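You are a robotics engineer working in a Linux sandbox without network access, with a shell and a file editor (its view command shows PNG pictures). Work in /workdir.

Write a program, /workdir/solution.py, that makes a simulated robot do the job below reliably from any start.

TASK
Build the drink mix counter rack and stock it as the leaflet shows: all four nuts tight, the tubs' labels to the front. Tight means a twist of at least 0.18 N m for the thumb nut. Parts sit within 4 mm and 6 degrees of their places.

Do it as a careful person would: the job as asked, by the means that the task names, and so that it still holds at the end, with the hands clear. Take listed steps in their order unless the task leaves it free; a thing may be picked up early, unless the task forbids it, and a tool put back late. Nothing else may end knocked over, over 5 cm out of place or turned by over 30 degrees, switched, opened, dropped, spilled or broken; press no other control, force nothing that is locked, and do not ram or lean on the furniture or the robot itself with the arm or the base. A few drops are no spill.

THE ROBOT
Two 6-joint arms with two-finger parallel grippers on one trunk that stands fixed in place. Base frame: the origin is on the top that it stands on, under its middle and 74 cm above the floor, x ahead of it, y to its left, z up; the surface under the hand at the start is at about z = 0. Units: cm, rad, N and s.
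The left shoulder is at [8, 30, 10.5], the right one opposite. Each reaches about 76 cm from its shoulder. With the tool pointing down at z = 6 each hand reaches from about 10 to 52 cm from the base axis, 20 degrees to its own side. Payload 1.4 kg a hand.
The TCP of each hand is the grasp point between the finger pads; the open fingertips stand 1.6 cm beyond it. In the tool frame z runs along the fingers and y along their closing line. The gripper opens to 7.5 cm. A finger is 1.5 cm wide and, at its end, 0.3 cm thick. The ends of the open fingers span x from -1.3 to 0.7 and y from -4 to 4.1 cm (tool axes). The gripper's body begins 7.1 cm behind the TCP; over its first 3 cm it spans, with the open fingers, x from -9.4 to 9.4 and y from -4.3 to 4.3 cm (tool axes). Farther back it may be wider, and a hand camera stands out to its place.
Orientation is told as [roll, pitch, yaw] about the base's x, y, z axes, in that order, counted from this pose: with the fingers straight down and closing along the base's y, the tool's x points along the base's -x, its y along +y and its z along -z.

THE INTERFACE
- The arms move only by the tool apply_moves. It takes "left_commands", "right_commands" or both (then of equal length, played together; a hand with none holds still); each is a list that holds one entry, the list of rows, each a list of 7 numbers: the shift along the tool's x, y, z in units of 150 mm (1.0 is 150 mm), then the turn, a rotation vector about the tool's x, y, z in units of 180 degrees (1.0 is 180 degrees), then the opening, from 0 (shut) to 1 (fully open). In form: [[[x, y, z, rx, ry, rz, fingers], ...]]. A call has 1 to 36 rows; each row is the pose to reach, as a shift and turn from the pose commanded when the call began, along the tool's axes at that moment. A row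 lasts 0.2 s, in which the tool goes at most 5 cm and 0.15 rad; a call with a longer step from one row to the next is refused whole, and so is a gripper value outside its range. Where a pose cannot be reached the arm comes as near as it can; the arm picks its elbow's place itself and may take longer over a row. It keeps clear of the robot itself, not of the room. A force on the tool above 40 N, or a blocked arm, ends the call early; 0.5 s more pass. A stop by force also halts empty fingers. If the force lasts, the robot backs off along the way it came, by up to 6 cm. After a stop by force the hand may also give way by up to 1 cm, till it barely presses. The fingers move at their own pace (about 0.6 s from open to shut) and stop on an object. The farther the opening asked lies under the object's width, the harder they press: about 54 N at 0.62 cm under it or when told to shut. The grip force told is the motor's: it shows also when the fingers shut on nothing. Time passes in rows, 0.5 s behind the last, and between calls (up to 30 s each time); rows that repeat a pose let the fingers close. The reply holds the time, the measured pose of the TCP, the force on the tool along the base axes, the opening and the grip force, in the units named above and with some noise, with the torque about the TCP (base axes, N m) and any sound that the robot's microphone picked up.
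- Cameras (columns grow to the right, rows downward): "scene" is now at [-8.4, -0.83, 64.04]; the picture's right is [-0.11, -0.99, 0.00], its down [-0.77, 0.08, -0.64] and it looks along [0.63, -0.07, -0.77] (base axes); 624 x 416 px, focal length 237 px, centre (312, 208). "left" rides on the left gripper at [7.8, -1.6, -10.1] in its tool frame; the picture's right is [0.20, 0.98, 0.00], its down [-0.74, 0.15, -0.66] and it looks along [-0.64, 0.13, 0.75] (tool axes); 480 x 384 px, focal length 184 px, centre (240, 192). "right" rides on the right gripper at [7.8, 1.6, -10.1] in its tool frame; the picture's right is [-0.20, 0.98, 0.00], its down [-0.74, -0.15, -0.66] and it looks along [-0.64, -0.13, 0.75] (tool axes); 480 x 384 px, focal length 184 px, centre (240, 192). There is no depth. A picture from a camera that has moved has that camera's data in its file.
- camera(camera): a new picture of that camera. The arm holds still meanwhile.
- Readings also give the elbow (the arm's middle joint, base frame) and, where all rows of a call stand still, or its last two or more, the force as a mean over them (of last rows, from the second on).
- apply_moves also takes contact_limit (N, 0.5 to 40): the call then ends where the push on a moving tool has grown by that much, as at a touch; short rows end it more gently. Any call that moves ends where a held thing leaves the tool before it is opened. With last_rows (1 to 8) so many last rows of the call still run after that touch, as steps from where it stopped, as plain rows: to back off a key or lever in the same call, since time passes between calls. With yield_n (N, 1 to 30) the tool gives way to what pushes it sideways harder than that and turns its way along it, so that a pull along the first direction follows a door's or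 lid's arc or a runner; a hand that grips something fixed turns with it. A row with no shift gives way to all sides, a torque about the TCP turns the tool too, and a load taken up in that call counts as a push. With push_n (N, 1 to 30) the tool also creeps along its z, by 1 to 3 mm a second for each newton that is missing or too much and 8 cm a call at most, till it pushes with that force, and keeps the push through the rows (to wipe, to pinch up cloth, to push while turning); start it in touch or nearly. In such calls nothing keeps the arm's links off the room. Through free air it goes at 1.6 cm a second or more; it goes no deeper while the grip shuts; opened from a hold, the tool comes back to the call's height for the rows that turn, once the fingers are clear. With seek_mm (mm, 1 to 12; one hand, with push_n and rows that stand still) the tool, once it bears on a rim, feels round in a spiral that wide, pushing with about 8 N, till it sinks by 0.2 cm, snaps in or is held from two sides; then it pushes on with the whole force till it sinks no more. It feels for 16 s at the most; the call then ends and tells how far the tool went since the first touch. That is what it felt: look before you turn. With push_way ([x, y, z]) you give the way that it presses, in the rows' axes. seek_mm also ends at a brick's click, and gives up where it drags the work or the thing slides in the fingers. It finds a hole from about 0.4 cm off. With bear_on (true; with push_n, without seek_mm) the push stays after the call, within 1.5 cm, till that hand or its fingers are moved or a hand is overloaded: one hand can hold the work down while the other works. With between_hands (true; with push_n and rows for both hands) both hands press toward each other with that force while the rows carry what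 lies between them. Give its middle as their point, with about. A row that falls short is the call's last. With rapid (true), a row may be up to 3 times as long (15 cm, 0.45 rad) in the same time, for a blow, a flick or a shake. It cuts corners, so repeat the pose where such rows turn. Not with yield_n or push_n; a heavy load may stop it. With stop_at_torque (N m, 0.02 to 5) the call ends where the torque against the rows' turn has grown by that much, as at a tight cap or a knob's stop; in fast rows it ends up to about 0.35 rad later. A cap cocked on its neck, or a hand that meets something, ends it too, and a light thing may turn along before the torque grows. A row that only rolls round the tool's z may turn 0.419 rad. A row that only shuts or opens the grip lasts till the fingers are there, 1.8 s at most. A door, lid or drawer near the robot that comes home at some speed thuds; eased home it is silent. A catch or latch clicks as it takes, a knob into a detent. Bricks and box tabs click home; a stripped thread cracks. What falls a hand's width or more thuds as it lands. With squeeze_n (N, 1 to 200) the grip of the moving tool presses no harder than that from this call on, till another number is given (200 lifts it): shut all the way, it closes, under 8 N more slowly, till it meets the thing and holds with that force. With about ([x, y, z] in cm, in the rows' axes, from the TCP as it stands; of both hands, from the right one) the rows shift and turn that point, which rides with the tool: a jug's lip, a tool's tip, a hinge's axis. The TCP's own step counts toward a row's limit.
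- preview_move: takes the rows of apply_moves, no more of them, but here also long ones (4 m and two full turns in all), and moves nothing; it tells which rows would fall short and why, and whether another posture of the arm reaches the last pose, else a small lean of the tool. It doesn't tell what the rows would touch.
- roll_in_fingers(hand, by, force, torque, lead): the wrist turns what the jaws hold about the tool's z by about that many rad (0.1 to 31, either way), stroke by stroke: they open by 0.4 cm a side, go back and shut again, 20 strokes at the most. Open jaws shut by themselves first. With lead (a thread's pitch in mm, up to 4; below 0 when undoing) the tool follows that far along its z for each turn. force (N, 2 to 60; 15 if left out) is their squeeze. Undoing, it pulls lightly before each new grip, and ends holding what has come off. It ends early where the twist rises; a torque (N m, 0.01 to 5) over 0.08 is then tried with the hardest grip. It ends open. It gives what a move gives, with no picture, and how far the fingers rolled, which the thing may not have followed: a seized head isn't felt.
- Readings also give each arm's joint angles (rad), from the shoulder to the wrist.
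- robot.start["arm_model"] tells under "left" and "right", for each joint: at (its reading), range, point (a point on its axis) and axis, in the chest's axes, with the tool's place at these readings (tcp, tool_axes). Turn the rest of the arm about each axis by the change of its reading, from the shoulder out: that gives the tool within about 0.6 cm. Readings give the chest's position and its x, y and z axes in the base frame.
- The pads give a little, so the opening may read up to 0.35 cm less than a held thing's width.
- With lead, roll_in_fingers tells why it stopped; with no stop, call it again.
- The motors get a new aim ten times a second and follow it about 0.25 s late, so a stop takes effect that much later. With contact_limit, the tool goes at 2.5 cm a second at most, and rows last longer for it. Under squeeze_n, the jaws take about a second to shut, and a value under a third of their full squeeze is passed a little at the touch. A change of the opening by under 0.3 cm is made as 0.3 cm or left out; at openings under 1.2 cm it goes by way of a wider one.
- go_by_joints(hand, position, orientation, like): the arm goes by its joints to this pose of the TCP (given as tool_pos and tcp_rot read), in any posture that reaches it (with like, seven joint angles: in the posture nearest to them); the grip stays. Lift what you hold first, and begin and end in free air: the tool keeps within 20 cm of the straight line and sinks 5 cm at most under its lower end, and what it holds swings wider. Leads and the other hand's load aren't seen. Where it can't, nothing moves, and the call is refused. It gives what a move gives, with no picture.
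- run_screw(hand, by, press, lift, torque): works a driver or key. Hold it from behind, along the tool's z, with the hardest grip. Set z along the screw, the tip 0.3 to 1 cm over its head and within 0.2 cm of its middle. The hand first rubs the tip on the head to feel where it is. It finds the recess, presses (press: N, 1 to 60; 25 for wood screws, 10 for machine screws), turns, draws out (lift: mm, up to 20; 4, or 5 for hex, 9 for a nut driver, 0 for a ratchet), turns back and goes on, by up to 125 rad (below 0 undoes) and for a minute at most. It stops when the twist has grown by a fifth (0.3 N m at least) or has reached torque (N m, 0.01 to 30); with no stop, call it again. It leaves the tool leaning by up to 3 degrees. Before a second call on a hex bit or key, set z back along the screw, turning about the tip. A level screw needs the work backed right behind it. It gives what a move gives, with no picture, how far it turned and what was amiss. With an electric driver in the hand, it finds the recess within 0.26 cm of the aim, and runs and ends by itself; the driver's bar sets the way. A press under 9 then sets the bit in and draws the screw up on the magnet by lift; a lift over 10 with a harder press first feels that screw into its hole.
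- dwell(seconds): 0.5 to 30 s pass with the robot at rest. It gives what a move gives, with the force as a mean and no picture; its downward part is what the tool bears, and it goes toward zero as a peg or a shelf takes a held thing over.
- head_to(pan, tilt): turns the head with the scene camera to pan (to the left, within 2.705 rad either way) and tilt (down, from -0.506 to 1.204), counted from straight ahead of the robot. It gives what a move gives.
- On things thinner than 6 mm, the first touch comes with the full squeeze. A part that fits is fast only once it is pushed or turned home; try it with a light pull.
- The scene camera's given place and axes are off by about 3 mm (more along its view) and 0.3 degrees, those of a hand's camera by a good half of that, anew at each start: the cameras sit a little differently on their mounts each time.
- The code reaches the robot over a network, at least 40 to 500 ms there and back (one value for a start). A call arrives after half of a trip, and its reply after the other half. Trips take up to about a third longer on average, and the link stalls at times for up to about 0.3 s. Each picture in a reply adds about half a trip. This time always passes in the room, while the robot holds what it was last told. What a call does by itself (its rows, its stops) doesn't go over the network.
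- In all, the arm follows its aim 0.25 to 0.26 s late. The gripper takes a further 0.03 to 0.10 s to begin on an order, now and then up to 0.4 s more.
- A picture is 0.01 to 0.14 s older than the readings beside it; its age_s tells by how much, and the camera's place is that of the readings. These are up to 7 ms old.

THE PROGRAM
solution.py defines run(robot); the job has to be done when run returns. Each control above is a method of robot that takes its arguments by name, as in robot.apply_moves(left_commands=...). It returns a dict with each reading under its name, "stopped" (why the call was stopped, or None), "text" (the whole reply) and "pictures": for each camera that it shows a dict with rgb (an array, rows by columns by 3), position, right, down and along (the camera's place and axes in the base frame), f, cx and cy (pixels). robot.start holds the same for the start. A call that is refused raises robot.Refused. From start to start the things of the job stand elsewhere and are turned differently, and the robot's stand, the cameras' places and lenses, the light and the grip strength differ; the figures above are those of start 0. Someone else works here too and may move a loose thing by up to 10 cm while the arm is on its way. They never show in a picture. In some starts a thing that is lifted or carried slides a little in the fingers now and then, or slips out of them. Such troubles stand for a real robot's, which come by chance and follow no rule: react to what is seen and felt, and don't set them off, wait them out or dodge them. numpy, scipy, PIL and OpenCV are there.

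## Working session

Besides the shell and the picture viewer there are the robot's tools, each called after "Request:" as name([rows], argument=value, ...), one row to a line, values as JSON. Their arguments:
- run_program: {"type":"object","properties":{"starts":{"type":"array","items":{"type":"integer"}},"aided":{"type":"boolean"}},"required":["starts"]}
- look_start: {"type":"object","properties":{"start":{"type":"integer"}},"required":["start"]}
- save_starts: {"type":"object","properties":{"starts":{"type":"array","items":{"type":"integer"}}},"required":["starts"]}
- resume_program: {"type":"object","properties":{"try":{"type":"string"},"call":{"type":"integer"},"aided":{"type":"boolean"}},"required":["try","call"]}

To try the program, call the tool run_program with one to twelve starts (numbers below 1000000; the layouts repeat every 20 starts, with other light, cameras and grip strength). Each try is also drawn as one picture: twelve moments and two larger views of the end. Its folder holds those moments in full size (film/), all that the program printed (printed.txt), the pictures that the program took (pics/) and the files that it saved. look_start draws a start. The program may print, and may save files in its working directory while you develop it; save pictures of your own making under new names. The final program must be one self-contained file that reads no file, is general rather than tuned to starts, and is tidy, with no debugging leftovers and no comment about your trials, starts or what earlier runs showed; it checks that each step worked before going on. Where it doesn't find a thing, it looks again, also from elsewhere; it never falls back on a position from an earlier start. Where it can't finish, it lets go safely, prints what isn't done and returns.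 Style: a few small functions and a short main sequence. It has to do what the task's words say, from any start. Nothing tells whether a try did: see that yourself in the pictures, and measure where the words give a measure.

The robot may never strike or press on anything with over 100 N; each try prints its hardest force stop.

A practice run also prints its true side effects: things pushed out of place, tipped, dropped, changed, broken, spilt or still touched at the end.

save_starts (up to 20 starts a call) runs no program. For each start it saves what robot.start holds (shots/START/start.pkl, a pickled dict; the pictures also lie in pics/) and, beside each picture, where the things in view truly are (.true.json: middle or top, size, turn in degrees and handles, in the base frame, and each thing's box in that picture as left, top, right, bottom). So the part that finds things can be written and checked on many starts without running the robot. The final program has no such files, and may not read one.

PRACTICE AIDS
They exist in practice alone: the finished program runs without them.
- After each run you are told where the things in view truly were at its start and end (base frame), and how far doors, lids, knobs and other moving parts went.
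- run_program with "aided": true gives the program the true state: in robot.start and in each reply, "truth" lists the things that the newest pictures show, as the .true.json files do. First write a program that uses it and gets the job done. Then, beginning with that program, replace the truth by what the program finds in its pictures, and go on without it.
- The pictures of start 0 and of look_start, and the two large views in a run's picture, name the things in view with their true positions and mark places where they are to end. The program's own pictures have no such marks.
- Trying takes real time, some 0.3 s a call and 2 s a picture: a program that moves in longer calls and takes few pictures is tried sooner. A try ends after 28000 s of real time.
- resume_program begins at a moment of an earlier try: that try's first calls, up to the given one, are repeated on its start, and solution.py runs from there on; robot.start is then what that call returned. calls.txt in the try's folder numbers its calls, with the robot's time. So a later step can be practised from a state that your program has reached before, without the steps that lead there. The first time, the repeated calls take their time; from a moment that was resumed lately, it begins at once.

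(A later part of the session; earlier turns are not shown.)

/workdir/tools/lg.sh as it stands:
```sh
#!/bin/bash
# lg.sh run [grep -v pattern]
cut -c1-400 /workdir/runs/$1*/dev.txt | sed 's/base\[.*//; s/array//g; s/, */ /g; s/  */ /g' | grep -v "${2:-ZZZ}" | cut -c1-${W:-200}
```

Request:
run_program(starts=[100,105,110,112], aided=true)

```text
start 100: the program ran to its end; ended at 2142 s after 1045 calls; force stops 0; side effects: none; picture: runs/038_start100/film.png
truly, at the start (base frame, cm): counter rack base middle [30.5, -19.2, 1.3], turned -87.0 degrees; side frame middle [42.7, 11.4, 10.7], turned -98.0 degrees; side frame middle [42.0, 6.2, 10.7], turned -98.0 degrees; header sign middle [43.4, 16.5, 4.6], turned -8.0 degrees; small shelf middle [33.6, -38.0, 0.9], turned 0.0 degrees; orange drink mix tub middle [45.5, -4.6, 3.1], turned -54.0 degrees; orange drink mix tub middle [49.0, -29.0, 3.1], turned -50.0 degrees; orange drink mix tub middle [50.5, -36.5, 3.1], turned -105.0 degrees; small shelf middle [31.1, -46.7, 0.9], turned 4.0 degrees; lemon drink mix tub middle [48.9, -13.2, 3.1], turned -133.0 degrees; lemon drink mix tub middle [49.7, -20.4, 3.1], turned -77.0 degrees; lemon drink mix tub middle [49.5, -49.1, 3.1], turned 76.0 degrees; thumb nut middle [17.5, 16.0, 0.8], turned -64.0 degrees; thumb nut middle [26.5, 8.9, 0.8], turned -77.0 degrees; thumb nut middle [18.0, 2.3, 0.8], turned -60.0 degrees; thumb nut middle [28.7, -2.2, 0.8], turned -77.0 degrees
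truly, at the end (base frame, cm): counter rack base middle [19.8, -1.5, 1.3], turned -91.0 degrees; side frame middle [20.1, 9.1, 10.7], turned -91.0 degrees; side frame middle [19.9, -12.2, 10.7], turned -91.0 degrees; header sign middle [27.6, -1.5, 20.0], turned -91.0 degrees; small shelf middle [15.2, -1.5, 5.5], turned 89.0 degrees; orange drink mix tub middle [15.2, -6.7, 8.1], turned -90.0 degrees; orange drink mix tub middle [15.3, 3.7, 8.1], turned -89.0 degrees; orange drink mix tub middle [15.2, -1.5, 8.1], turned -90.0 degrees; small shelf middle [22.6, -1.6, 12.1], turned 89.0 degrees; lemon drink mix tub middle [22.6, -1.4, 14.7], turned -89.0 degrees; lemon drink mix tub middle [22.4, -7.1, 14.7], turned -91.0 degrees; lemon drink mix tub middle [22.9, 3.6, 14.7], turned -92.0 degrees; thumb nut middle [15.1, -12.1, 5.7], turned -140.0 degrees; thumb nut middle [15.3, 9.2, 5.7], turned -170.0 degrees; thumb nut middle [35.2, -26.1, 1.0], turned -107.0 degrees; thumb nut middle [25.6, -20.3, 0.8], turned -37.0 degrees
checkpoint look 43 145.0
checkpoint base 154 355.4
checkpoint shelves 320 656.0
FAILED fit_nut (1, 'upper')
Traceback (most recent call last):
  File "solution.py", line 2361, in dare
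    attempt(w, step, *a)
    ~~~~~~~^^^^^^^^^^^^^
  File "solution.py", line 2193, in attempt
    raise Trouble(last)
<run_path>.Trouble: a nut was not at its place
checkpoint fail 617 1360.0
FAILED fit_nut (-1, 'upper')
Traceback (most recent call last):
  File "solution.py", line 2361, in dare
    attempt(w, step, *a)
    ~~~~~~~^^^^^^^^^^^^^
  File "solution.py", line 2193, in attempt
    raise Trouble(last)
<run_path>.Trouble: a nut was not at its place
checkpoint fail 672 1494.2
checkpoint nuts 672 1494.2
checkpoint sign 777 1634.7
checkpoint tubs 1043 2131.3

start 105: the program ran to its end; ended at 398 s after 187 calls; force stops 0; side effects: none; picture: runs/038_start105/film.png
truly, at the start (base frame, cm): counter rack base middle [26.1, -13.4, 1.3], turned 97.0 degrees; side frame middle [36.5, 14.3, 10.7], turned -85.0 degrees; side frame middle [36.9, 9.1, 10.7], turned -85.0 degrees; header sign middle [36.1, 19.4, 4.6], turned 5.0 degrees; small shelf middle [26.4, -32.5, 0.9], turned 1.0 degrees; orange drink mix tub middle [43.7, -1.8, 3.1], turned -79.0 degrees; orange drink mix tub middle [42.7, -24.3, 3.1], turned -23.0 degrees; orange drink mix tub middle [44.7, -31.4, 3.1], turned -101.0 degrees; small shelf middle [22.6, -41.7, 0.9], turned 6.0 degrees; lemon drink mix tub middle [41.8, -9.1, 3.1], turned -132.0 degrees; lemon drink mix tub middle [45.1, -16.6, 3.1], turned -89.0 degrees; lemon drink mix tub middle [50.6, -40.8, 3.1], turned -65.0 degrees; thumb nut middle [15.6, 22.3, 0.8], turned -78.0 degrees; thumb nut middle [11.1, 10.6, 0.8], turned -70.0 degrees; thumb nut middle [7.0, 4.9, 0.8], turned -92.0 degrees; thumb nut middle [8.9, -0.6, 0.8], turned -66.0 degrees
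truly, at the end (base frame, cm): counter rack base middle [22.3, -10.8, 1.3], turned -173.0 degrees; side frame middle [36.5, 14.3, 10.7], turned -85.0 degrees; side frame middle [36.9, 9.1, 10.7], turned -85.0 degrees; header sign middle [36.1, 19.4, 4.6], turned 5.0 degrees; small shelf middle [26.4, -32.5, 0.9], turned 1.0 degrees; orange drink mix tub middle [43.7, -1.8, 3.1], turned -79.0 degrees; orange drink mix tub middle [42.7, -24.3, 3.1], turned -23.0 degrees; orange drink mix tub middle [44.7, -31.4, 3.1], turned -101.0 degrees; small shelf middle [22.6, -41.7, 0.9], turned 6.0 degrees; lemon drink mix tub middle [41.8, -9.1, 3.1], turned -132.0 degrees; lemon drink mix tub middle [45.1, -16.6, 3.1], turned -89.0 degrees; lemon drink mix tub middle [50.6, -40.8, 3.1], turned -65.0 degrees; thumb nut middle [15.6, 22.3, 0.8], turned -78.0 degrees; thumb nut middle [41.3, -40.7, 0.8], turned -91.0 degrees; thumb nut middle [23.5, 31.0, 0.8], turned -65.0 degrees; counter rack leaflet middle [58.0, -12.4, 14.2], turned -89.0 degrees
checkpoint look 42 138.2
FAILED set_base ()
Traceback (most recent call last):
  File "solution.py", line 2361, in dare
    attempt(w, step, *a)
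    ~~~~~~~^^^^^^^^^^^^^
  File "solution.py", line 2193, in attempt
    raise Trouble(last)
<run_path>.Trouble: the hands cannot slide the base on
checkpoint fail 187 397.9

start 110: the program ran to its end; ended at 529 s after 258 calls; force stops 0; side effects: none; picture: runs/038_start110/film.png
truly, at the start (base frame, cm): counter rack base middle [25.3, 13.8, 1.3], turned 9.0 degrees; side frame middle [40.9, 41.8, 10.7], turned -98.0 degrees; side frame middle [40.2, 36.6, 10.7], turned -98.0 degrees; header sign middle [41.6, 47.0, 4.6], turned -8.0 degrees; small shelf middle [19.7, -6.0, 0.9], turned 5.0 degrees; orange drink mix tub middle [47.5, 26.6, 3.1], turned -77.0 degrees; orange drink mix tub middle [42.1, -4.4, 3.1], turned -5.0 degrees; orange drink mix tub middle [50.4, -5.2, 3.1], turned -110.0 degrees; small shelf middle [32.1, -15.8, 0.9], turned -1.0 degrees; lemon drink mix tub middle [50.3, 17.9, 3.1], turned -144.0 degrees; lemon drink mix tub middle [50.4, 5.3, 3.1], turned -53.0 degrees; lemon drink mix tub middle [57.1, -13.5, 3.1], turned -29.0 degrees; thumb nut middle [16.8, 42.1, 0.8], turned -58.0 degrees; thumb nut middle [21.9, 38.0, 0.8], turned -121.0 degrees; thumb nut middle [27.1, 36.9, 0.8], turned 77.0 degrees; thumb nut middle [26.3, 30.1, 0.8], turned -107.0 degrees
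truly, at the end (base frame, cm): counter rack base middle [19.8, 3.2, 1.3], turned -89.0 degrees; side frame middle [19.8, 13.8, 10.7], turned -89.0 degrees; side frame middle [20.2, -7.5, 10.7], turned -89.0 degrees; header sign middle [41.6, 46.9, 4.6], turned -8.0 degrees; small shelf middle [15.2, 3.0, 5.5], turned -89.0 degrees; orange drink mix tub middle [42.1, -4.4, 3.1], turned -5.0 degrees; orange drink mix tub middle [50.4, -5.2, 3.1], turned -110.0 degrees; small shelf middle [36.0, -20.3, 0.9], turned 3.0 degrees; lemon drink mix tub middle [50.3, 17.9, 3.1], turned -144.0 degrees; lemon drink mix tub middle [50.4, 5.3, 3.1], turned -53.0 degrees; lemon drink mix tub middle [57.1, -13.5, 3.1], turned -29.0 degrees; thumb nut middle [16.8, 42.1, 0.8], turned -58.0 degrees; thumb nut middle [21.9, 38.0, 0.8], turned -121.0 degrees; thumb nut middle [27.1, 36.9, 0.8], turned 77.0 degrees; thumb nut middle [26.3, 30.1, 0.8], turned -107.0 degrees; lane divider middle [29.4, -32.5, 3.3], turned -90.0 degrees
checkpoint look 52 160.3
checkpoint base 144 326.2
FAILED fit_shelf ('upper',)
Traceback (most recent call last):
  File "solution.py", line 2361, in dare
    attempt(w, step, *a)
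    ~~~~~~~^^^^^^^^^^^^^
  File "solution.py", line 2193, in attempt
    raise Trouble(last)
<run_path>.Trouble: neither hand can take a shelf to its place
checkpoint fail 258 528.5

start 112: the program ran to its end; ended at 1782 s after 966 calls; force stops 0; side effects: none; picture: runs/038_start112/film.png
truly, at the start (base frame, cm): counter rack base middle [25.2, -8.6, 1.3], turned -156.0 degrees; side frame middle [43.0, 21.0, 10.7], turned -89.0 degrees; side frame middle [43.2, 15.8, 10.7], turned -89.0 degrees; header sign middle [42.9, 26.2, 4.6], turned 1.0 degrees; small shelf middle [32.2, -28.1, 0.9], turned -3.0 degrees; orange drink mix tub middle [47.8, 5.6, 3.1], turned -67.0 degrees; orange drink mix tub middle [47.1, -18.8, 3.1], turned -51.0 degrees; orange drink mix tub middle [50.0, -26.4, 3.1], turned -106.0 degrees; small shelf middle [26.7, -38.9, 0.9], turned 8.0 degrees; lemon drink mix tub middle [49.2, -2.4, 3.1], turned 81.0 degrees; lemon drink mix tub middle [47.0, -11.1, 3.1], turned -100.0 degrees; lemon drink mix tub middle [53.0, -34.0, 3.1], turned -54.0 degrees; thumb nut middle [17.2, 19.9, 0.8], turned -120.0 degrees; thumb nut middle [23.6, 20.0, 0.8], turned -75.0 degrees; thumb nut middle [34.7, 9.1, 0.8], turned -92.0 degrees; thumb nut middle [17.9, 9.1, 0.8], turned -64.0 degrees
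truly, at the end (base frame, cm): counter rack base middle [21.4, -1.2, 1.3], turned -88.0 degrees; side frame middle [21.2, 9.5, 10.7], turned -88.0 degrees; side frame middle [22.1, -11.9, 10.7], turned -88.0 degrees; header sign middle [29.3, -0.7, 20.0], turned -88.0 degrees; small shelf middle [16.9, -1.4, 5.5], turned 93.0 degrees; orange drink mix tub middle [17.2, -6.6, 8.1], turned -87.0 degrees; orange drink mix tub middle [16.5, 3.8, 8.1], turned -89.0 degrees; orange drink mix tub middle [16.8, -1.2, 8.1], turned -88.0 degrees; small shelf middle [24.3, -1.2, 12.1], turned 92.0 degrees; lemon drink mix tub middle [24.2, 4.1, 14.7], turned -88.0 degrees; lemon drink mix tub middle [24.1, -1.2, 14.7], turned -86.0 degrees; lemon drink mix tub middle [24.7, -6.5, 14.7], turned -90.0 degrees; thumb nut middle [16.4, 9.3, 5.7], turned 57.0 degrees; thumb nut middle [23.8, 9.6, 12.5], turned -11.0 degrees; thumb nut middle [17.3, -12.0, 5.7], turned 22.0 degrees; thumb nut middle [24.7, -11.8, 12.3], turned -93.0 degrees
checkpoint look 40 132.0
checkpoint base 111 247.7
checkpoint shelves 267 501.7
FAILED fit_nut (-1, 'upper')
Traceback (most recent call last):
  File "solution.py", line 2361, in dare
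    attempt(w, step, *a)
    ~~~~~~~^^^^^^^^^^^^^
  File "solution.py", line 2193, in attempt
    raise Trouble(last)
<run_path>.Trouble: the left hand was stopped: out of reach
checkpoint fail 661 1293.3
checkpoint nuts 661 1293.3
checkpoint sign 713 1357.9
checkpoint tubs 964 1769.1
```

```bash
cd /workdir; W=170 tools/lg.sh 038_start112 | sed -n '/CHECKPOINT shelves/,/CHECKPOINT nuts/p' | grep -v "  o[0-9]* \|CALL\|TEXT\|carry_over\|let_go\|enter" | awk '/stroke/{printf "%s|%s|%s ", $4, ($5=="None"?"":"T"), $NF; s=1; next} {if(s)print ""; s=0; print}' | cut -c1-220 | head -150
```

```text
[267 502s] CHECKPOINT shelves
[267 502s] fit_nut 1 lower
[267 502s] set_nut 1 lower
[267 502s] plan 3.2457782537322846 right 0.0
[269 513s] close_in right nut@[ 33.92 -19.76 -0. ]
[272 520s] o95 right d0.01 0.05 fit 272/331 frame:59:0.34 nut:53:0.96 nut[ 0.02 0.14 -0.05] y16 t0.0/0 
[274 522s] o96 right d0.01 0.05 fit 211/256 nut:53:0.85 nut[ 0.01 0.14 -0.05] y16 t0.0/0 
[278 527s] o97 right d0.02 0.08 fit 205/205 nut:28:1.00 nut[ 0. 0.12 -0.05] y16 t1.1/0 
[281 539s] o98 right d0.03 0.14 fit 621/621 nut:28:0.93 nut[-0.09 0.17 -0.08] y16 t0.6/1 
[283 540s] o99 right d0.03 0.06 fit 508/508 nut:28:0.96 nut[-0.08 0.21 -0.07] y16 t0.3/1 
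[284 542s] hover [-0.05 -0.01 0.39] [-0.04 0.04 0.39 0.05 -0.33 0.01]
[286 543s] o100 right d0.02 0.05 fit 409/409 nut:28:0.75 nut[-0.04 0.2 -0.06] y16 t0.8/0 
[286 543s] down [ 0.05 0.03 -0.77] [ 0.06 -0.03 -0.77 -0.81 0.04 0.05]
[289 547s] o101 right d0.04 0.11 fit 625/716 frame:91:0.34 nut:52:0.92 nut[-0.06 0.22 -0.1 ] y16 t0.3/0 
[289 547s] end [ 0.06 0.01 -0.16 -0.1 0.24 -0. ] True
[292 551s] o102 right d0.02 0.06 fit 195/195 nut:53:0.92 nut[-0.07 0.2 -0.06] y16 t0.5/0 
[292 551s] height 0.44
[296 554s] o103 right d0.01 0.05 fit 97/132 nut:40:0.90 nut[-0.07 0.19 0.02] y16 t0.6/0 
[296 554s] height 0.51
95||0.04] 94||0.05] 94||0.09] 94||0.04] 94||0.07] 94||0.04] 
[310 585s] o104 right d0.03 0.11 fit 85/121 nut:42:0.88 nut[-0.05 0.18 -0.06] y-138 t0.7/0 
[310 585s] height 0.34
95||0.08] 94||0.08] 94||0.07] 94||0.01] 94||0.04] 94||0.04] 
[323 614s] o105 right d0.01 0.01 fit 102/139 nut:43:0.95 nut[-0.04 0.08 0.07] y64 t1.0/0 
[323 614s] height 0.27
95||0.07] 95||0.03] 94||0.04] 94||0.07] 94||0.07] 94||0.07] 
[336 644s] o106 right d0.03 0.10 fit 106/142 nut:46:0.78 nut[-0.05 0.18 0.02] y-88 t1.1/0 
[336 644s] height 0.12
95||0.07] 94||0.05] 94||0.04] 94||0.04] 93||0.08] 18|T|-0.03] 4|T|-0.07] 
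[351 684s] o107 right d0.01 0.04 fit 104/140 nut:45:0.71 nut[-0.04 0.18 -0.02] y41 t1.2/0 
[351 684s] height -0.12
[352 686s] fit_nut -1 lower
[352 686s] set_nut -1 lower
[352 686s] plan 3.291633038616021 left 0.0
[354 699s] close_in left nut@[17.19 20.07 0.02]
[357 706s] o108 left d0.03 0.10 fit 301/356 nut:53:0.94 nut[-0. 0.17 -0.03] y70 t0.0/0 
[359 708s] o109 left d0.03 0.13 fit 243/272 nut:52:0.98 nut[-0. 0.17 -0.03] y70 t0.0/0 
[363 712s] o110 left d0.02 0.04 fit 217/245 nut:28:0.82 nut[ 0.11 0.18 -0.05] y71 t0.7/0 
[366 722s] o111 left d0.05 0.16 fit 546/591 nut:28:0.75 nut[-0.1 0. -0.08] y70 t0.1/1 
[368 724s] o112 left d0.05 0.10 fit 514/514 nut:28:0.75 nut[-0.06 -0.01 -0.09] y70 t0.3/1 
[369 725s] hover [-0.03 -0.06 0.4 ] [-0.01 0.07 0.4 -0.06 0.02 -0.12]
[371 727s] o113 left d0.03 0.18 fit 445/467 nut:28:0.89 nut[-0.07 0.04 -0.07] y70 t0.1/1 
[371 727s] down [-0.03 0.1 -0.3 ] [ 0.08 -0.07 -0.3 0.05 -0.11 0.37]
[374 729s] o114 left d0.02 0.08 fit 490/522 nut:28:0.86 nut[-0.03 0.08 -0.1 ] y70 t0.3/1 
[376 731s] hover [-0.01 0.02 0.31] [ 0.02 -0.01 0.31 -0.15 -0.04 0.21]
[378 732s] o115 left d0.06 0.28 fit 333/435 base:102:0.52 nut:28:0.79 nut[-0.02 0.03 -0.11] y71 t0.3/1 
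[378 732s] down [-0.07 -0.02 -0.83] [ 0.05 0.05 -0.83 -0.21 0.2 -0.26]
[381 736s] o116 left d0.04 0.16 fit 556/623 frame:55:0.38 nut:52:0.90 nut[0.01 0.11 0.02] y71 t0.7/0 
[381 736s] end [ 0.01 0.05 -0.05 -0.45 0.54 0. ] True
[388 767s] o117 right d0.16 0.18 fit 242/242 nut:53:0.89 nut[0.01 0.14 0. ] y71 t1.4/0 
[388 767s] height 0.48
[392 771s] o118 right d0.03 0.09 fit 186/186 nut:45:0.87 nut[0.01 0.16 0.05] y71 t1.5/0 
[392 771s] height 0.53
130||0.03] 130||0.05] 129||0.05] 129||0.05] 
[401 794s] o119 right d0.12 0.19 fit 180/180 nut:40:0.80 nut[0.01 0.08 0.05] y-130 t1.5/0 
[401 794s] height 0.42
129||0.07] 129||0.09] 129||0.07] 129||0.08] 
[410 817s] o120 right d0.09 0.13 fit 172/183 nut:42:0.98 nut[ 0.01 0.17 -0.03] y26 t1.6/0 
[410 817s] height 0.24
130||0.1] 129||0.05] 130||0.07] 129||0.1] 
[419 840s] o121 right d0.06 0.12 fit 152/187 nut:43:0.79 nut[0. 0.09 0.08] y-175 t1.7/0 
[419 840s] height 0.15
130||0.06] 129||0.07] 130||0.07] 129||0.03] 
[428 871s] o122 right d0.09 0.18 fit 191/191 nut:46:0.83 nut[ 0. 0.18 -0. ] y-17 t1.8/0 
[428 871s] height -0.04
116|T|-0.02] 3|T|-0.08] 
[433 883s] o123 right d0.08 0.16 fit 151/185 nut:40:0.75 nut[-0. 0.17 0.12] y97 t1.8/0 
[433 883s] height -0.01
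[434 886s] fit_nut 1 upper
[434 886s] set_nut 1 upper
[434 886s] plan 2.5567102904788994 right 0.0
[434 886s] close_in right nut@[ 39.92 -19.92 -0.02]
[438 896s] o124 right d0.01 0.05 fit 313/338 nut:53:0.96 nut[ 0.02 0.08 -0.07] y-4 t0.0/0 
[440 898s] o125 right d0.05 0.11 fit 248/248 nut:52:0.98 nut[ 0.02 0.08 -0.07] y-4 t0.0/0 
[444 903s] o126 right d0.09 0.21 fit 222/222 nut:28:0.93 nut[-0. 0.02 -0.01] y-4 t0.6/1 
[447 912s] o127 right d0.05 0.24 fit 1030/1030 nut:28:0.93 nut[0.06 0.13 0.01] y-4 t0.4/1 
[449 913s] o128 right d0.01 0.03 fit 934/934 nut:28:0.96 nut[ 0.05 0.16 -0.06] y-4 t0.3/1 
[450 915s] hover [0.08 0.02 0.37] [ 0.01 0.08 0.37 -0.12 0.05 -0.05]
[452 916s] o129 right d0.01 0.05 fit 836/836 nut:28:1.00 nut[-0.03 0.14 -0.01] y-4 t0.9/2 
[452 916s] down [ 0.02 -0.14 -0.24] [ 0.14 -0.02 -0.24 0.7 0.6 -0.08]
[455 918s] o130 right d0.01 0.05 fit 934/934 nut:28:1.00 nut[0. 0.21 0. ] y-4 t0.5/1 
[458 922s] hover [0.02 0.17 0.37] [-0.16 0.07 0.37 0.04 0.33 -0.02]
[460 923s] o131 right d0.02 0.08 fit 794/794 nut:28:1.00 nut[0.03 0.2 0.01] y-3 t0.2/0 
[460 923s] down [-0.02 0.13 -0.83] [-0.13 0.01 -0.83 0.11 0.14 0.18]
[463 926s] o132 right d0.02 0.10 fit 1075/1075 nut:53:0.92 nut[ 0.05 0.18 -0.03] y-3 t0.8/0 
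[463 926s] end [-0.09 0.03 -0.12 0.05 -0.82 -0. ] True
[466 931s] o133 right d0.03 0.11 fit 717/717 nut:53:0.91 nut[ 0.03 0.19 -0.02] y-3 t1.0/0 
[466 931s] height 0.44
[469 934s] o134 right d0.06 0.20 fit 632/632 nut:43:0.95 nut[0.02 0.19 0.05] y-3 t1.1/0 
[469 934s] height 0.51
79||0.05] 79||0.04] 79||0.09] 79||0.04] 79||0.07] 79||0.09] 79||0.1] 
[484 965s] o135 right d0.06 0.18 fit 623/623 nut:43:0.86 nut[ 0.03 0.18 -0.04] y-169 t1.0/0 
[484 965s] height 0.32
80||0.03] 79||0.08] 79||0.07] 79||0.03] 79||0.08] 79||0.05] 79||0.07] 
[499 997s] o136 right d0.02 0.08 fit 619/619 nut:45:0.73 nut[0.03 0.17 0.06] y21 t0.9/0 
[499 997s] height 0.21
80||0.08] 79||0.07] 79||0.03] 79||0.07] 80||0.04] 79||-0.02] 79||0.03] 
[514 1032s] o137 right d0.06 0.15 fit 625/625 nut:45:0.78 nut[ 0.03 0.16 -0.03] y-148 t0.9/0 
[514 1032s] height 0.03
79||0.07] 79||0.03] 79||0.06] 79||0.08] 80||0.05] 79||0.03] 56|T|-0.02] 
[530 1076s] o138 right d0.05 0.14 fit 620/620 nut:47:0.72 nut[0.03 0.17 0. ] y18 t1.0/0 
[530 1076s] height -0.15
3|T|-0.06] 
[533 1079s] o139 right d0.04 0.16 fit 591/591 nut:44:0.89 nut[0.02 0.18 0.03] y21 t1.0/0 
[533 1079s] height -0.12
[534 1081s] fit_nut -1 upper
[534 1081s] set_nut -1 upper
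[534 1081s] plan 2.6336289765058565 left 0.0
[536 1092s] close_in left nut@[23.67 20.22 0.01]
[541 1109s] o140 left d0.03 0.11 fit 341/341 nut:52:0.98 nut[ 0.07 0.22 -0.04] y19 t0.0/0 
[543 1111s] o141 left d0.02 0.16 fit 260/260 nut:52:0.92 nut[ 0.08 0.22 -0.04] y19 t0.0/0 
[547 1116s] o142 left d0.01 0.03 fit 224/224 nut:28:0.89 nut[ 0.16 0.2 -0.01] y19 t1.2/0 
[550 1125s] o143 left d0.03 0.13 fit 742/742 nut:28:0.82 nut[-0.03 -0. -0.11] y19 t0.1/1 
[552 1127s] o144 left d0.02 0.08 fit 635/635 nut:28:0.82 nut[ 0.06 0.09 -0.17] y19 t0.3/1 
[553 1128s] hover [-0.03 -0.01 0.37] [ 0.03 0.02 0.37 -0.26 0.04 -0.22]
[555 1130s] o145 left d0.02 0.06 fit 559/559 nut:28:1.00 nut[ 0.03 0.04 -0.01] y19 t0.3/0 
[555 1130s] down [-0.05 -0.09 -0.82] [ 0.03 0.1 -0.82 0.07 0.32 -0.08]
[558 1133s] o146 left d0.02 0.08 fit 836/836 nut:53:0.89 nut[0.06 0.08 0.05] y19 t0.4/0 
[558 1133s] end [ 0.01 0.05 -0.02 -0.18 0.31 -0.01] True
[561 1138s] o147 left d0.02 0.08 fit 868/883 nut:53:0.81 nut[0.08 0.08 0.06] y19 t0.1/0 
[561 1138s] height 0.54
[564 1141s] o148 left d0.03 0.13 fit 679/792 base:113:0.52 nut:44:0.91 nut[0.08 0.08 0.09] y19 t0.3/0 
[564 1141s] height 0.57
85||0.05] 82||0.06] 85||0.09] 21|T|0.02] 
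[580 1166s] TROUBLE fit_nut the fingers lost a nut while turning it
[580 1166s] recover
[582 1169s] fit_nut -1 upper
[585 1172s] o149 left d0.02 0.07 fit 557/910 base:119:0.34 shelf:140:0.36 shelf:61:0.46 nut:53:0.87 nut[ 0.12 -0.15 -0.28] y-139 t0.6/0 
[585 1172s] search base@[20.77 -1.51 0.05] 13
[585 1172s] -> False
[585 1172s] height 0.2
[589 1177s] o150 left d0.02 0.06 fit 521/790 base:109:0.37 shelf:122:0.33 nut:44:0.86 nut[ 0.14 -0.14 -0.22] y-139 t0.8/0 
[589 1177s] height 0.26
84||0.08] 85||0.1] 84||0.08] 85||0.02] 85||0.08] 85||0.03] 
[604 1206s] TROUBLE fit_nut the fingers lost a nut while turning it
[604 1206s] recover
[606 1209s] fit_nut -1 upper
[609 1214s] o151 left d0.02 0.09 fit 823/901 shelf:65:0.40 nut:49:0.96 nut[ 0.2 0.15 -0.2 ] y10 t0.9/0 
[609 1214s] height 0.07
[613 1218s] o152 left d0.01 0.07 fit 772/772 nut:45:0.80 nut[0.14 0.11 0.1 ] y10 t0.7/0 
[613 1218s] height 0.38
85||0.05] 85||0.05] 85||0.1] 85||0.0] 85||0.05] 85||0.05] 
[627 1246s] o153 left d0.04 0.12 fit 775/775 nut:43:0.86 nut[0.13 0.11 0.13] y162 t0.6/0 
[627 1246s] height 0.31
85||0.03] 85||0.04] 20|T|-0.11] 
[639 1264s] TROUBLE fit_nut the fingers lost a nut while turning it
[639 1264s] recover
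[641 1267s] fit_nut -1 upper
[644 1270s] o154 left d0.03 0.13 fit 475/874 holder:190:0.77 shelf:64:0.36 tub:66:0.79 nut:52:0.92 nut:53:0.89 nut[ 0.16 0.11 -0.25] y-48 t0.5/0 
[644 1270s] height -0.06
```

View /workdir/runs/038_start112/film.png

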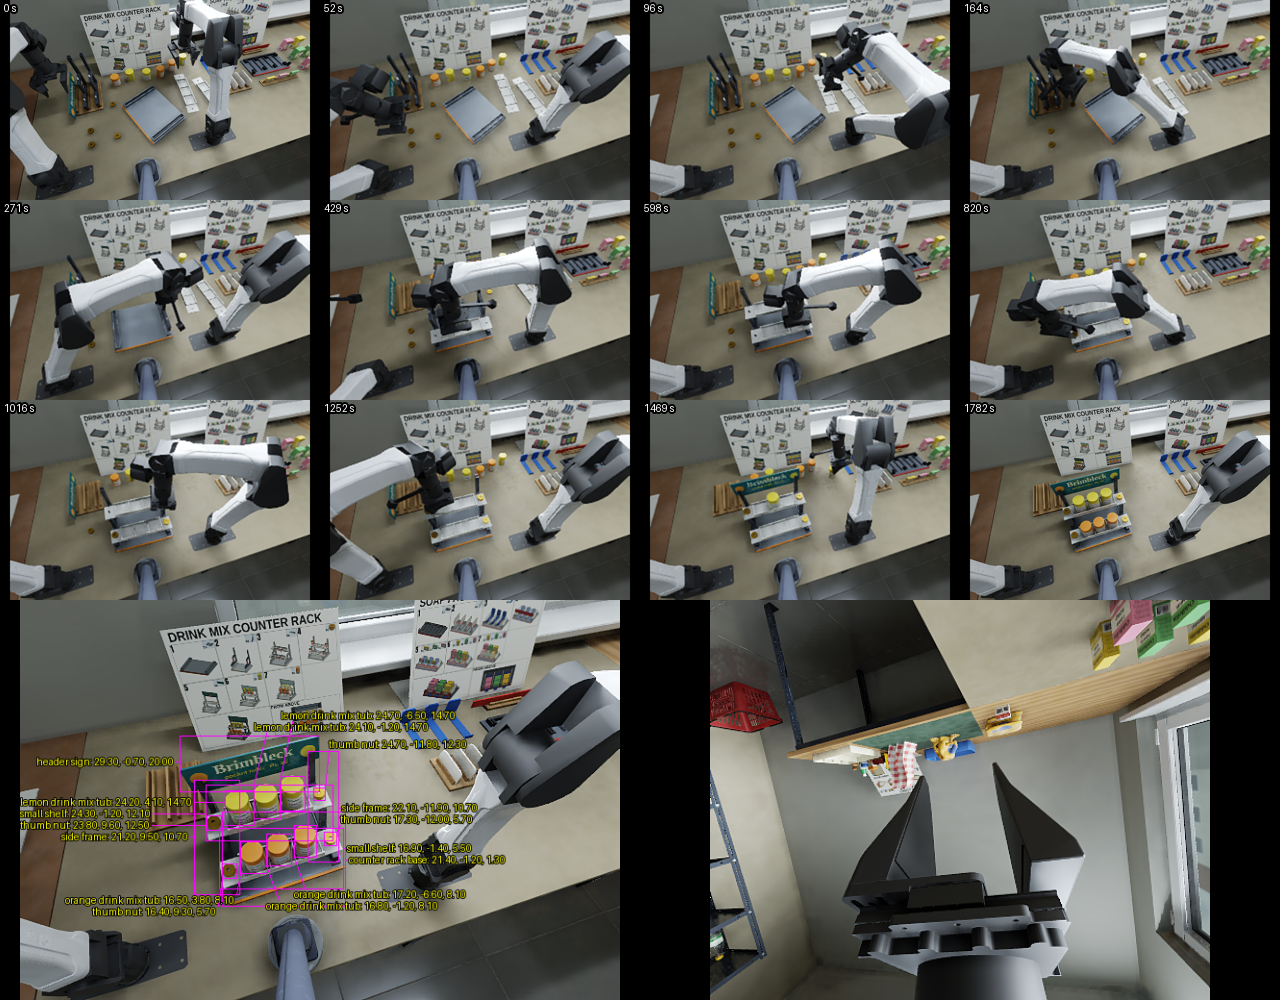

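```bash
cd /workdir && awk -F'[][ ]' '$2>=571 && $2<=582' runs/038_start112/moves.txt | sed 's/, */ /g; s/  */ /g' | cut -c1-230; W=420 tools/lg.sh 038_start112 | sed -n '/^\[57[5-9]/p;/^\[580/p;/^\[60[2-4]/p' | grep -v "  o[0-9]* " | cut -c1-330; echo; W=170 tools/lg.sh 038_start100 | grep -E "twist|sound|crack"
```

```text
[571 1153s] l n7 at[24.59 9.59 13.58] tilt1.0 cmd-meas[-0.6 -0.39 0.06] dq[ 0.5 -0.9 0.5 -0.2 -1.3 -1.9] F[3.0 -4.4 0.5] T[-0.08 -0.02 0.06] gap2.41 True 0.3 
[572 1155s] l n7 at[23.25 11.03 14.16] tilt3.9 cmd-meas[ 0.64 -1.87 -0.19] dq[ 0.9 0.7 -1.2 -3.2 -0.9 -1.4] F[-0.5 0.0 0.1] T[-0.01 0.03 -0.05] gap3.33 True 
[573 1156s] l n3 at[23.69 9.53 13.94] tilt1.3 cmd-meas[ 0.29 -0.79 -0.06] dq[ 0.1 0.1 -0.4 -1.5 -0.4 -0.3] F[-1.6 2.7 -0.1] T[-0.02 -0.15 0.0] gap3.31 
[574 1157s] l n1 at[23.8 9.24 13.87] tilt0.3 cmd-meas[-0.1 -0.27 -0.02] dq[ 0.3 -0.2 0.2 -0.6 -0.2 -0.4] F[-0.2 -2.6 1.6] T[0.03 -0.13 0.04] gap3.31 
[575 1159s] l n7 at[24.04 9.2 13.85] tilt0.5 cmd-meas[-0.17 -0.1 -0.18] dq[ 0. 0. 0.3 -0.2 -0.5 -0.1] F[-2.3 -0.1 2.1] T[0.08 0.07 0.09] gap2.32 True 0.3 
[576 1161s] l n7 at[24.19 7.85 13.96] tilt2.3 cmd-meas[-0.31 1.27 0.01] dq[-1.2 0.1 0.2 2.4 0.2 3.5] F[-3.1 -2.7 -0.4] T[0.83 -0.22 -0.59] gap3.31 True 
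[577 1162s] l n2 at[24.16 8. 13.94] tilt2.2 cmd-meas[-0.31 1.59 -0. ] dq[-1.4 -0.3 0.8 2.4 0.4 3.1] F[1.4 -12.0 6.0] T[1.49 0.31 -1.02] gap3.34 
[578 1163s] l n2 at[24.17 8.3 13.94] tilt2.1 cmd-meas[-0.3 1.33 0.02] dq[-0.8 -0.1 0.5 2.3 0.8 2.3] F[-1.0 -10.9 5.5] T[1.73 0.15 -1.38] gap3.33 
[579 1164s] l n1 at[24.18 8.56 13.94] tilt1.8 cmd-meas[-0.31 1.05 -0.24] dq[-0.4 0.5 0.5 2. 0.6 0.8] F[0.3 -14.2 8.5] T[1.64 -0.03 -1.38] gap3.33 
[580 1166s] l n7 at[23.54 8.49 13.84] tilt3.7 cmd-meas[ 0.37 1.17 -0.16] dq[ 1.5 -8.6 9.5 2.4 3. -62.6] F[-2.0 0.1 -1.7] T[0.19 0.02 0.02] gap1.82 True 0.3 STOP
[581 1167s] l n1 at[23.36 8.71 13.87] tilt3.3 cmd-meas[ 0.12 -0.27 -0.02] dq[-0.1 0.1 -0.1 -0.6 -0.1 0. ] F[-1.2 1.3 -0.9] T[-0.04 0.02 0.04] gap2.81 200 
[582 1169s] l n6 at[23.33 9.19 18.33] tilt2.7 cmd-meas[ 0.18 -0.11 0.08] dq[-0.2 -0.2 -0.1 -0.5 -0.1 0.4] F[-1.3 1.3 -1.8] T[-0.03 0.02 0.06] gap2.81 
[575 1159s] stroke 85 None 2.32 0.17 [0.08 0.07 0.09]
[580 1166s] CALL apply_moves {'rapid': True 'stop_at_torque': 0.3} stopped in row 5 (left hand): the torque grew by the amount asked; the commanded pose is now the measured one [-2.0 0.1 -1.7] [0.19 0.02 0.02] 1.82 {}
[580 1166s] TEXT stopped in row 5 (left hand): the torque grew by the amount asked; the commanded pose is now the measured one
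[580 1166s] stroke 21 stopped in row 5 (left hand): the torque grew by the amount 1.82 0.72 [0.19 0.02 0.02]
[580 1166s] TROUBLE fit_nut the fingers lost a nut while turning it
[580 1166s] recover
[604 1206s] stroke 85 None 2.41 0.97 [0.1 0.1 0.03]
[604 1206s] TROUBLE fit_nut the fingers lost a nut while turning it
[604 1206s] recover

[486 1076s] twist 0 362.2 360.1 [0.16 -0.04 0.27] [-0.6 -2.6 -0.6] 2.34
[487 1078s] twist 1 364.5 361.8 [-0.16 -0.08 0.39] [-0.9 -2.1 -0.3] 2.34
[488 1079s] twist 2 366.8 364.4 [-0.15 0.04 0.38] [-0.4 -1.5 0.6] 2.34
[489 1081s] twist 3 369.0 366.2 [-0.11 0.05 0.38] [-0.1 -2.3 0.0] 2.34
[490 1082s] twist 4 371.3 367.8 [-0.38 0.0 0.47] [0.4 -1.5 0.3] 2.34
[491 1083s] twist 5 373.6 370.1 [-0.39 0.1 0.5] [1.2 -0.9 -0.3] 2.34
[492 1085s] twist 6 375.9 372.4 [-0.3 0.05 0.52] [-0.2 -2.1 0.7] 2.36
[493 1086s] twist 7 18.2 374.1 [-0.34 0.19 0.6] [1.2 -1.7 -0.6] 2.36
[494 1088s] twist 8 20.5 376.2 [-0.33 0.15 0.62] [1.5 -2.0 -0.6] 2.36
[495 1089s] twist 9 22.7 18.2 [-0.31 0.16 0.68] [0.5 -2.7 0.0] 2.36
[496 1090s] twist 10 25.0 20.4 [-0.33 0.12 0.68] [0.2 -2.4 -0.8] 2.36
[497 1092s] twist 11 27.3 22.3 [-0.26 0.13 0.69] [0.5 -3.0 0.4] 2.36
[498 1093s] twist 12 29.6 24.2 [-0.23 0.14 0.72] [0.7 -1.6 1.1] 2.38
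[499 1094s] twist 13 31.9 26.3 [-0.21 0.17 0.8] [0.3 -3.7 -0.7] 2.38
[500 1096s] twist 14 34.2 28.7 [-0.3 0.15 0.75] [0.7 -1.5 0.5] 2.38
[501 1097s] twist 15 36.5 30.6 [-0.35 0.21 0.76] [1.4 -2.6 0.3] 2.39
[502 1098s] twist 16 38.7 32.7 [-0.27 0.2 0.87] [0.4 -3.3 -0.2] 2.39
[503 1100s] twist 17 41.0 34.9 [-0.25 0.18 0.8] [0.8 -2.0 0.1] 2.41
[504 1101s] twist 18 43.3 37.4 [-0.3 0.2 0.79] [0.3 -2.0 -1.0] 2.45
[505 1102s] twist 19 45.6 39.8 [-0.3 0.17 0.79] [-0.1 -2.6 0.6] 2.45
[506 1104s] twist 20 47.9 42.2 [-0.29 0.19 0.71] [0.5 -1.8 -0.1] 2.47
[507 1105s] twist 21 50.2 44.5 [-0.3 0.15 0.69] [-0.9 -1.6 -0.3] 2.47
[508 1107s] twist 22 52.4 47.1 [-0.31 0.11 0.63] [-0.2 -0.9 -0.2] 2.47
[509 1108s] twist 23 54.7 50.0 [-0.26 0.11 0.58] [0.2 -1.6 1.3] 2.48
[510 1109s] twist 24 57.0 52.2 [-0.33 0.18 0.55] [0.3 -1.5 0.0] 2.48
[511 1111s] twist 25 59.3 54.7 [-0.22 0.1 0.5] [0.7 0.1 0.4] 2.47
[512 1112s] twist 26 61.6 57.8 [-0.08 0.05 0.46] [0.2 -2.7 0.5] 2.47
[513 1113s] twist 27 63.9 60.2 [-0.24 0.06 0.42] [-0.8 -3.8 -0.1] 2.45
[514 1115s] twist 28 66.1 62.9 [-0.17 0.02 0.39] [-1.2 -2.1 -0.1] 2.41
[515 1116s] twist 29 68.4 65.7 [-0.01 -0.06 0.3] [-0.8 -3.2 0.2] 2.39
```

```bash
cd /workdir && f(){ awk -F'[][ ]' -v a=$2 -v b=$3 '$2>=a && $2<=b' runs/$1/moves.txt | sed 's/, */ /g; s/  */ /g; s/tilt/t/; s/cmd-meas/d/' | cut -c1-170; }; f 038_start112 563 570; echo; f 038_start112 470 475; echo;  f 038_start112 393 398; echo; f 038_start112 590 604 | cut -c1-110
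```

```text
[563 1141s] l n5 at[23.72 9.37 14.09] t0.3 d[ 0.33 -0.06 -0.21] dq[-0.1 0.1 0.4 -0.9 0.3 -0.3] F[0.1 -2.4 2.1] T[0.03 -0.09 -0.03] gap3.21 
[565 1142s] l n1 at[23.67 9.3 14.1 ] t0.5 d[ 0.4 -0.48 -0.15] dq[ 0.1 0.4 -0.3 -1.2 0.4 -0.3] F[-2.4 3.0 -1.0] T[-0.06 -0.12 0.0] gap3.21 
[566 1144s] l n7 at[24.21 9.21 14.04] t0.7 d[-0.2 0.01 -0.37] dq[ 0.3 0.1 0.8 -0.4 0. 0. ] F[0.2 -1.8 4.8] T[0.1 0.18 0.05] gap2.47 True 0.3 
[567 1147s] l n7 at[24.17 7.87 14.02] t2.5 d[-0.29 1.22 -0.04] dq[-1.2 0.3 0.1 2.4 0.2 3.9] F[-2.1 -3.5 -1.0] T[0.93 -0.09 -0.65] gap3.36 True 
[568 1148s] l n2 at[24.15 7.99 13.97] t2.2 d[-0.28 1.51 -0.31] dq[-1.3 0.3 0.9 2.2 0.5 3.4] F[-0.7 -9.3 6.6] T[1.41 -0.01 -1.11] gap3.36 
[569 1149s] l n2 at[24.05 8.18 13.93] t2.0 d[-0.17 1.35 -0.27] dq[-1.1 0.3 0.7 2.1 0.4 1.1] F[-1.6 -13.4 6.1] T[2.01 -0.31 -1.39] gap3.31 
[570 1150s] l n1 at[23.41 10.17 13.72] t2.2 d[ 0.47 -0.6 -0.04] dq[ 1.3 0.2 -0.4 -0.9 0.7 -5.8] F[-1.6 -6.6 2.7] T[0.45 -0.39 -0.41] gap3.34 

[470 936s] r n7 at[ 23.44 -12.21 13.95] t0.5 d[ 0.24 0.21 -0.25] dq[-0.4 0.9 -0.4 -0.3 -0.5 0.6] F[-1.6 -3.0 -0.1] T[0.0 0.05 0.05] gap2.41 True 0.3 
[471 939s] r n7 at[ 23.44 -12.56 14.01] t0.2 d[ 0.03 -0.16 -0.07] dq[-0.3 0. 0.2 0.1 0.1 -0.4] F[0.5 2.8 0.7] T[-0.04 0.03 -0.05] gap3.33 True 
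[472 941s] r n7 at[ 23.44 -12.2 13.93] t0.3 d[ 0.17 0.18 -0.23] dq[-0.4 0.5 -0.1 -0.5 -0.6 0.6] F[-2.2 -3.0 -0.9] T[0.05 -0.06 0.04] gap2.47 True 0.3 
[473 943s] r n7 at[ 23.57 -12.14 13.89] t0.3 d[-0.25 -0.46 -0.01] dq[-0.3 -0.9 0.7 0.4 0.1 -0.2] F[0.3 2.3 1.5] T[-0.01 0.06 -0.06] gap3.36 True 
[474 946s] r n7 at[ 23.46 -12.18 13.81] t0.4 d[ 0.28 0.06 -0.09] dq[-0.3 0.7 -0.5 -0. 0.1 0.9] F[0.3 1.0 0.8] T[-0.24 0.49 0.09] gap2.43 True 0.3 
[475 948s] r n7 at[ 23.62 -12.43 14.01] t0.3 d[-0.19 -0.26 -0.08] dq[-0.2 -0.4 0.4 0.3 -0.1 -0.1] F[1.0 1.8 1.4] T[0.03 -0.02 -0.03] gap3.33 True 

[393 774s] r n10 at[16.48 9.35 7.27] t0.5 d[ 0.3 -0.2 0.03] dq[-0.2 -0.2 0.3 0. 0.4 0.3] F[0.4 4.9 2.3] T[-0.05 0.03 0.03] gap2.34 True 0.3 
[394 777s] r n10 at[16.6 9.18 7.28] t0.0 d[ 0.17 -0.04 0.23] dq[-0.3 -0.4 0.2 -0.1 0.3 -0.3] F[0.5 3.5 1.5] T[-0.02 0.03 0.0] gap3.33 True 
[395 780s] r n10 at[16.48 9.37 7.18] t0.3 d[-0.09 -0.11 0.14] dq[ 0.2 -0.9 1.1 -0.6 0.1 0.7] F[0.7 1.4 0.0] T[0.02 -0.08 0.05] gap2.32 True 0.3 
[396 782s] r n10 at[16.69 9.16 7.31] t0.2 d[ 0.08 -0.02 0.2 ] dq[-0.1 -0.7 0.6 -0.5 0.4 -0.3] F[0.3 3.9 0.1] T[-0.02 0.02 -0.04] gap3.31 True 
[397 785s] r n10 at[16.31 9.32 7.22] t0.3 d[ 0.09 -0.06 0.1 ] dq[-0.1 -0.6 0.8 -0.6 0.1 0.9] F[0.3 1.1 0.1] T[0.01 0.13 0.05] gap2.38 True 0.3 
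[398 788s] r n10 at[16.68 9.2 7.21] t0.3 d[ 0.08 -0.06 0.3 ] dq[-0.1 -0.8 0.6 -0.4 0.5 -0.1] F[-0.9 -0.2 0.5] T[0.01 0.02 -0.06] gap3.38 True 

[590 1179s] l n1 at[23.67 9.49 14.1 ] t0.2 d[ 0.23 -0.26 -0.47] dq[ 0.1 0.7 0.3 -0.9 0.4 -0.3] F[1.5 -0.1 1.4]
[591 1181s] l n7 at[24.16 9.47 14.03] t0.6 d[-0.06 -0.07 -0.33] dq[-0.2 -0.3 1. -0.9 -0.3 -0.8] F[-2.2 -1.9 2.
[592 1183s] l n7 at[23.73 9.42 14.1 ] t0.2 d[ 0.16 0.03 -0.11] dq[-0.2 0.5 -0.3 0.2 0. 0.2] F[-1.7 1.2 0.0] T[
[593 1185s] l n7 at[24.05 9.49 14.04] t0.5 d[ 0.11 0. -0.36] dq[-0.4 0.1 0.8 -0.8 -0.1 -0.5] F[-0.4 -2.7 6.6] 
[594 1187s] l n7 at[23.76 9.29 13.8 ] t0.2 d[0.12 0.17 0.17] dq[-0.6 0.3 -0.7 0.8 -0.3 0.4] F[-1.8 0.2 -1.4] T
[595 1190s] l n7 at[23.91 9.48 13.75] t0.8 d[-0.1 0.32 -0.14] dq[-0.1 -0.6 0.9 -0.1 0.4 -0.4] F[-1.1 -2.8 3.1]
[596 1192s] l n7 at[23.8 9.26 13.96] t0.2 d[0.19 0.26 0.04] dq[-0.4 0.3 -0.4 0.6 0.3 0.5] F[-2.1 1.7 -1.2] T[-
[597 1194s] l n7 at[23.88 9.46 13.94] t0.1 d[ 0.07 0.43 -0.28] dq[-0.6 -0.1 0.8 0. 0.3 -0.5] F[0.1 -4.1 5.9] T
[598 1196s] l n7 at[23.8 9.25 13.93] t0.1 d[0.1 0.19 0.05] dq[-0.4 0.2 -0.3 0.5 -0.1 0.2] F[-2.0 1.2 -1.4] T[0
[599 1198s] l n7 at[23.91 9.48 13.94] t0.3 d[ 0.02 0.39 -0.29] dq[-0.4 -0.3 1. -0.3 0.3 -0. ] F[-1.6 -2.1 3.0]
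[600 1200s] l n7 at[24.12 8.09 14.04] t2.4 d[-0.11 1.44 -0.04] dq[-1.4 0.1 0.4 2.4 0.6 2.1] F[-4.3 -2.7 -1.3] 
[601 1202s] l n2 at[24.15 8.23 14.03] t2.2 d[-0.25 1.64 -0.1 ] dq[-1.4 -0.4 1.1 2.2 0.6 1.8] F[-4.1 -11.4 5.6]
[602 1203s] l n2 at[23.49 10.18 14.02] t1.8 d[ 0.4 -0.28 -0.08] dq[ 0.7 -0. 0.1 -1.1 1.1 -2. ] F[-1.8 -4.5 0.3
[603 1204s] l n1 at[23.66 10.33 14.06] t2.2 d[ 0.41 -1.32 -0.14] dq[ 0.6 0.2 -0.5 -2.5 -0.6 -1.2] F[-2.5 1.3 0
[604 1206s] l n7 at[24.84 9.63 13.98] t2.1 d[-0.81 -0.28 -0.32] dq[ 0.6 0.3 0.1 0.5 -1.9 0.4] F[0.7 -3.9 5.4] 
```

```bash
cd /workdir && W=150 tools/lg.sh 038_start100 | sed -n '/CHECKPOINT shelves/,/CHECKPOINT nuts/p' | grep -v "CALL\|TEXT\|carry_over\|let_go\|enter\|twist\|stroke\|height" | sed -n '/fit_nut 1 upper/,$p' | head -50; W=150 tools/lg.sh 038_start100 | grep TROUBLE
```

```text
[518 1121s] fit_nut 1 upper
[518 1121s] set_nut 1 upper
[518 1121s] plan 2.6615633952439013 right 0.0
[518 1121s] close_in right nut@[ 13.95 -43.99 0. ]
[522 1133s] o131 right d0.02 0.10 fit 129/129 nut:52:0.92 nut[ 0.56 -0.11 -0.05] y-118 t0.0/0 
[524 1135s] o132 right d0.02 0.10 fit 93/93 nut:53:0.96 nut[ 0.56 -0.13 -0.05] y-118 t0.0/0 
[525 1137s] TROUBLE fit_nut the right hand was stopped: out of reach
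[525 1137s] recover
[526 1139s] fit_nut 1 upper
[526 1139s] set_nut 1 upper
[526 1139s] plan 2.6622835464091317 right 0.0
[526 1139s] close_in right nut@[ 13.96 -44.03 0. ]
[529 1142s] o133 right d0.01 0.08 fit 138/138 nut:53:0.98 nut[ 0.56 -0.13 -0.05] y-118 t0.0/0 
[531 1144s] o134 right d0.01 0.09 fit 99/99 nut:53:0.98 nut[ 0.56 -0.14 -0.05] y-118 t0.0/0 
[532 1146s] TROUBLE fit_nut the right hand was stopped: out of reach
[532 1146s] recover
[533 1148s] fit_nut 1 upper
[533 1148s] set_nut 1 upper
[533 1148s] plan 2.6593409291208485 right 0.0
[533 1148s] close_in right nut@[ 13.96 -44.04 -0. ]
[536 1152s] o135 right d0.00 0.04 fit 177/177 nut:52:0.94 nut[ 0.56 -0.13 -0.05] y-118 t0.0/0 
[538 1154s] o136 right d0.01 0.05 fit 147/147 nut:53:0.98 nut[ 0.57 -0.13 -0.05] y-118 t0.0/0 
[542 1159s] o137 right d0.01 0.10 fit 133/133 nut:28:0.96 nut[ 0.51 -0.24 -0.03] y-118 t0.5/0 
[545 1170s] o138 right d0.03 0.11 fit 872/940 shelf:54:0.37 nut:28:0.75 nut[ 0.32 0.2 -0.15] y-119 t1.0/1 
[547 1173s] o139 right d0.04 0.14 fit 721/832 base:111:0.48 nut:29:0.86 nut[ 0.29 0.28 -0.15] y-119 t0.5/0 
[549 1175s] hover [ 0.04 -0.08 0.3 ] [ 0.07 -0.05 0.3 0.11 -0.07 -0.04]
[551 1177s] o140 right d0.02 0.07 fit 696/803 base:107:0.49 nut:28:0.75 nut[ 0.31 0.24 -0.14] y-118 t0.8/1 
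[551 1177s] down [ 0.06 -0.06 -0.34] [ 0.08 -0.02 -0.34 0.77 0.01 -0.47]
[554 1181s] o141 right d0.03 0.12 fit 856/1023 base:114:0.48 nut:53:0.09 nut[ 7.76 -0.09 7.25] y110 t0.0/0 
[554 1181s] search base@[19.99 -1.48 0.04] 13
[554 1181s] -> False
[554 1181s] end [-0. 0. 0. -0. 0. -0.] False
[554 1181s] inspect nut@[ 22.86 -12.19 12.2 ]
[556 1190s] o142 right d0.05 0.17 fit 451/752 shelf:168:0.38 frame:82:0.38 nut:51:0.02 nut[ 7.75 -0.09 7.25] y110 t0.0/0 
[562 1216s] o143 left d0.07 0.15 fit 334/387 nut:53:0.28 nut[ 7.75 -0.09 7.25] y110 t0.0/0 
[562 1216s] -> False
[562 1216s] TROUBLE fit_nut a nut is not at its place
[562 1216s] recover
[562 1216s] find_again nut@[ 22.85 -12.19 12.2 ]
[566 1235s] o144 right d0.02 0.13 fit 1015/1015 
[566 1235s] search nut@[ 22.85 -12.19 12.2 ] 16
[566 1235s] -> False
[569 1243s] o145 scene d0.13 0.09 fit 1566/1566 
[569 1243s] search nut@[ 22.84 -12.21 12.2 ]
[569 1243s] -> True
[569 1243s] fit_nut 1 upper
[569 1243s] set_nut 1 upper
[569 1243s] plan 2.664965748614039 right 0.0
[569 1243s] close_in right nut@[ 11.97 -48.04 0. ]
[572 1250s] o146 right d0.00 0.05 fit 119/119 nut:53:0.96 nut[ 0.56 -0.24 -0.05] y-11 t0.0/0 
[70 194s] TROUBLE set_base the right hand was stopped: stopped in row 4 (right hand): the held thing left the tool; the commanded pose is now the meas
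[525 1137s] TROUBLE fit_nut the right hand was stopped: out of reach
[532 1146s] TROUBLE fit_nut the right hand was stopped: out of reach
[562 1216s] TROUBLE fit_nut a nut is not at its place
[597 1306s] TROUBLE fit_nut a nut is not at its place
[609 1341s] TROUBLE fit_nut a nut was not at its place
[617 1360s] TROUBLE fit_nut a nut was not at its place
[626 1382s] TROUBLE fit_nut a nut was not at its place
[635 1404s] TROUBLE fit_nut a nut was not at its place
[645 1428s] TROUBLE fit_nut a nut was not at its place
[654 1450s] TROUBLE fit_nut a nut was not at its place
[663 1472s] TROUBLE fit_nut a nut was not at its place
[672 1494s] TROUBLE fit_nut a nut was not at its place
[731 1575s] TROUBLE fit_sign a sign does not sit right
[863 1786s] TROUBLE stock a lemon tub does not show in the fingers
[887 1824s] TROUBLE stock a lemon tub does not show in the fingers
[889 1827s] TROUBLE stock a lemon tub does not show in the fingers
[891 1829s] TROUBLE stock a lemon tub does not show in the fingers
[892 1829s] TROUBLE stock a lemon tub does not show in the fingers
```

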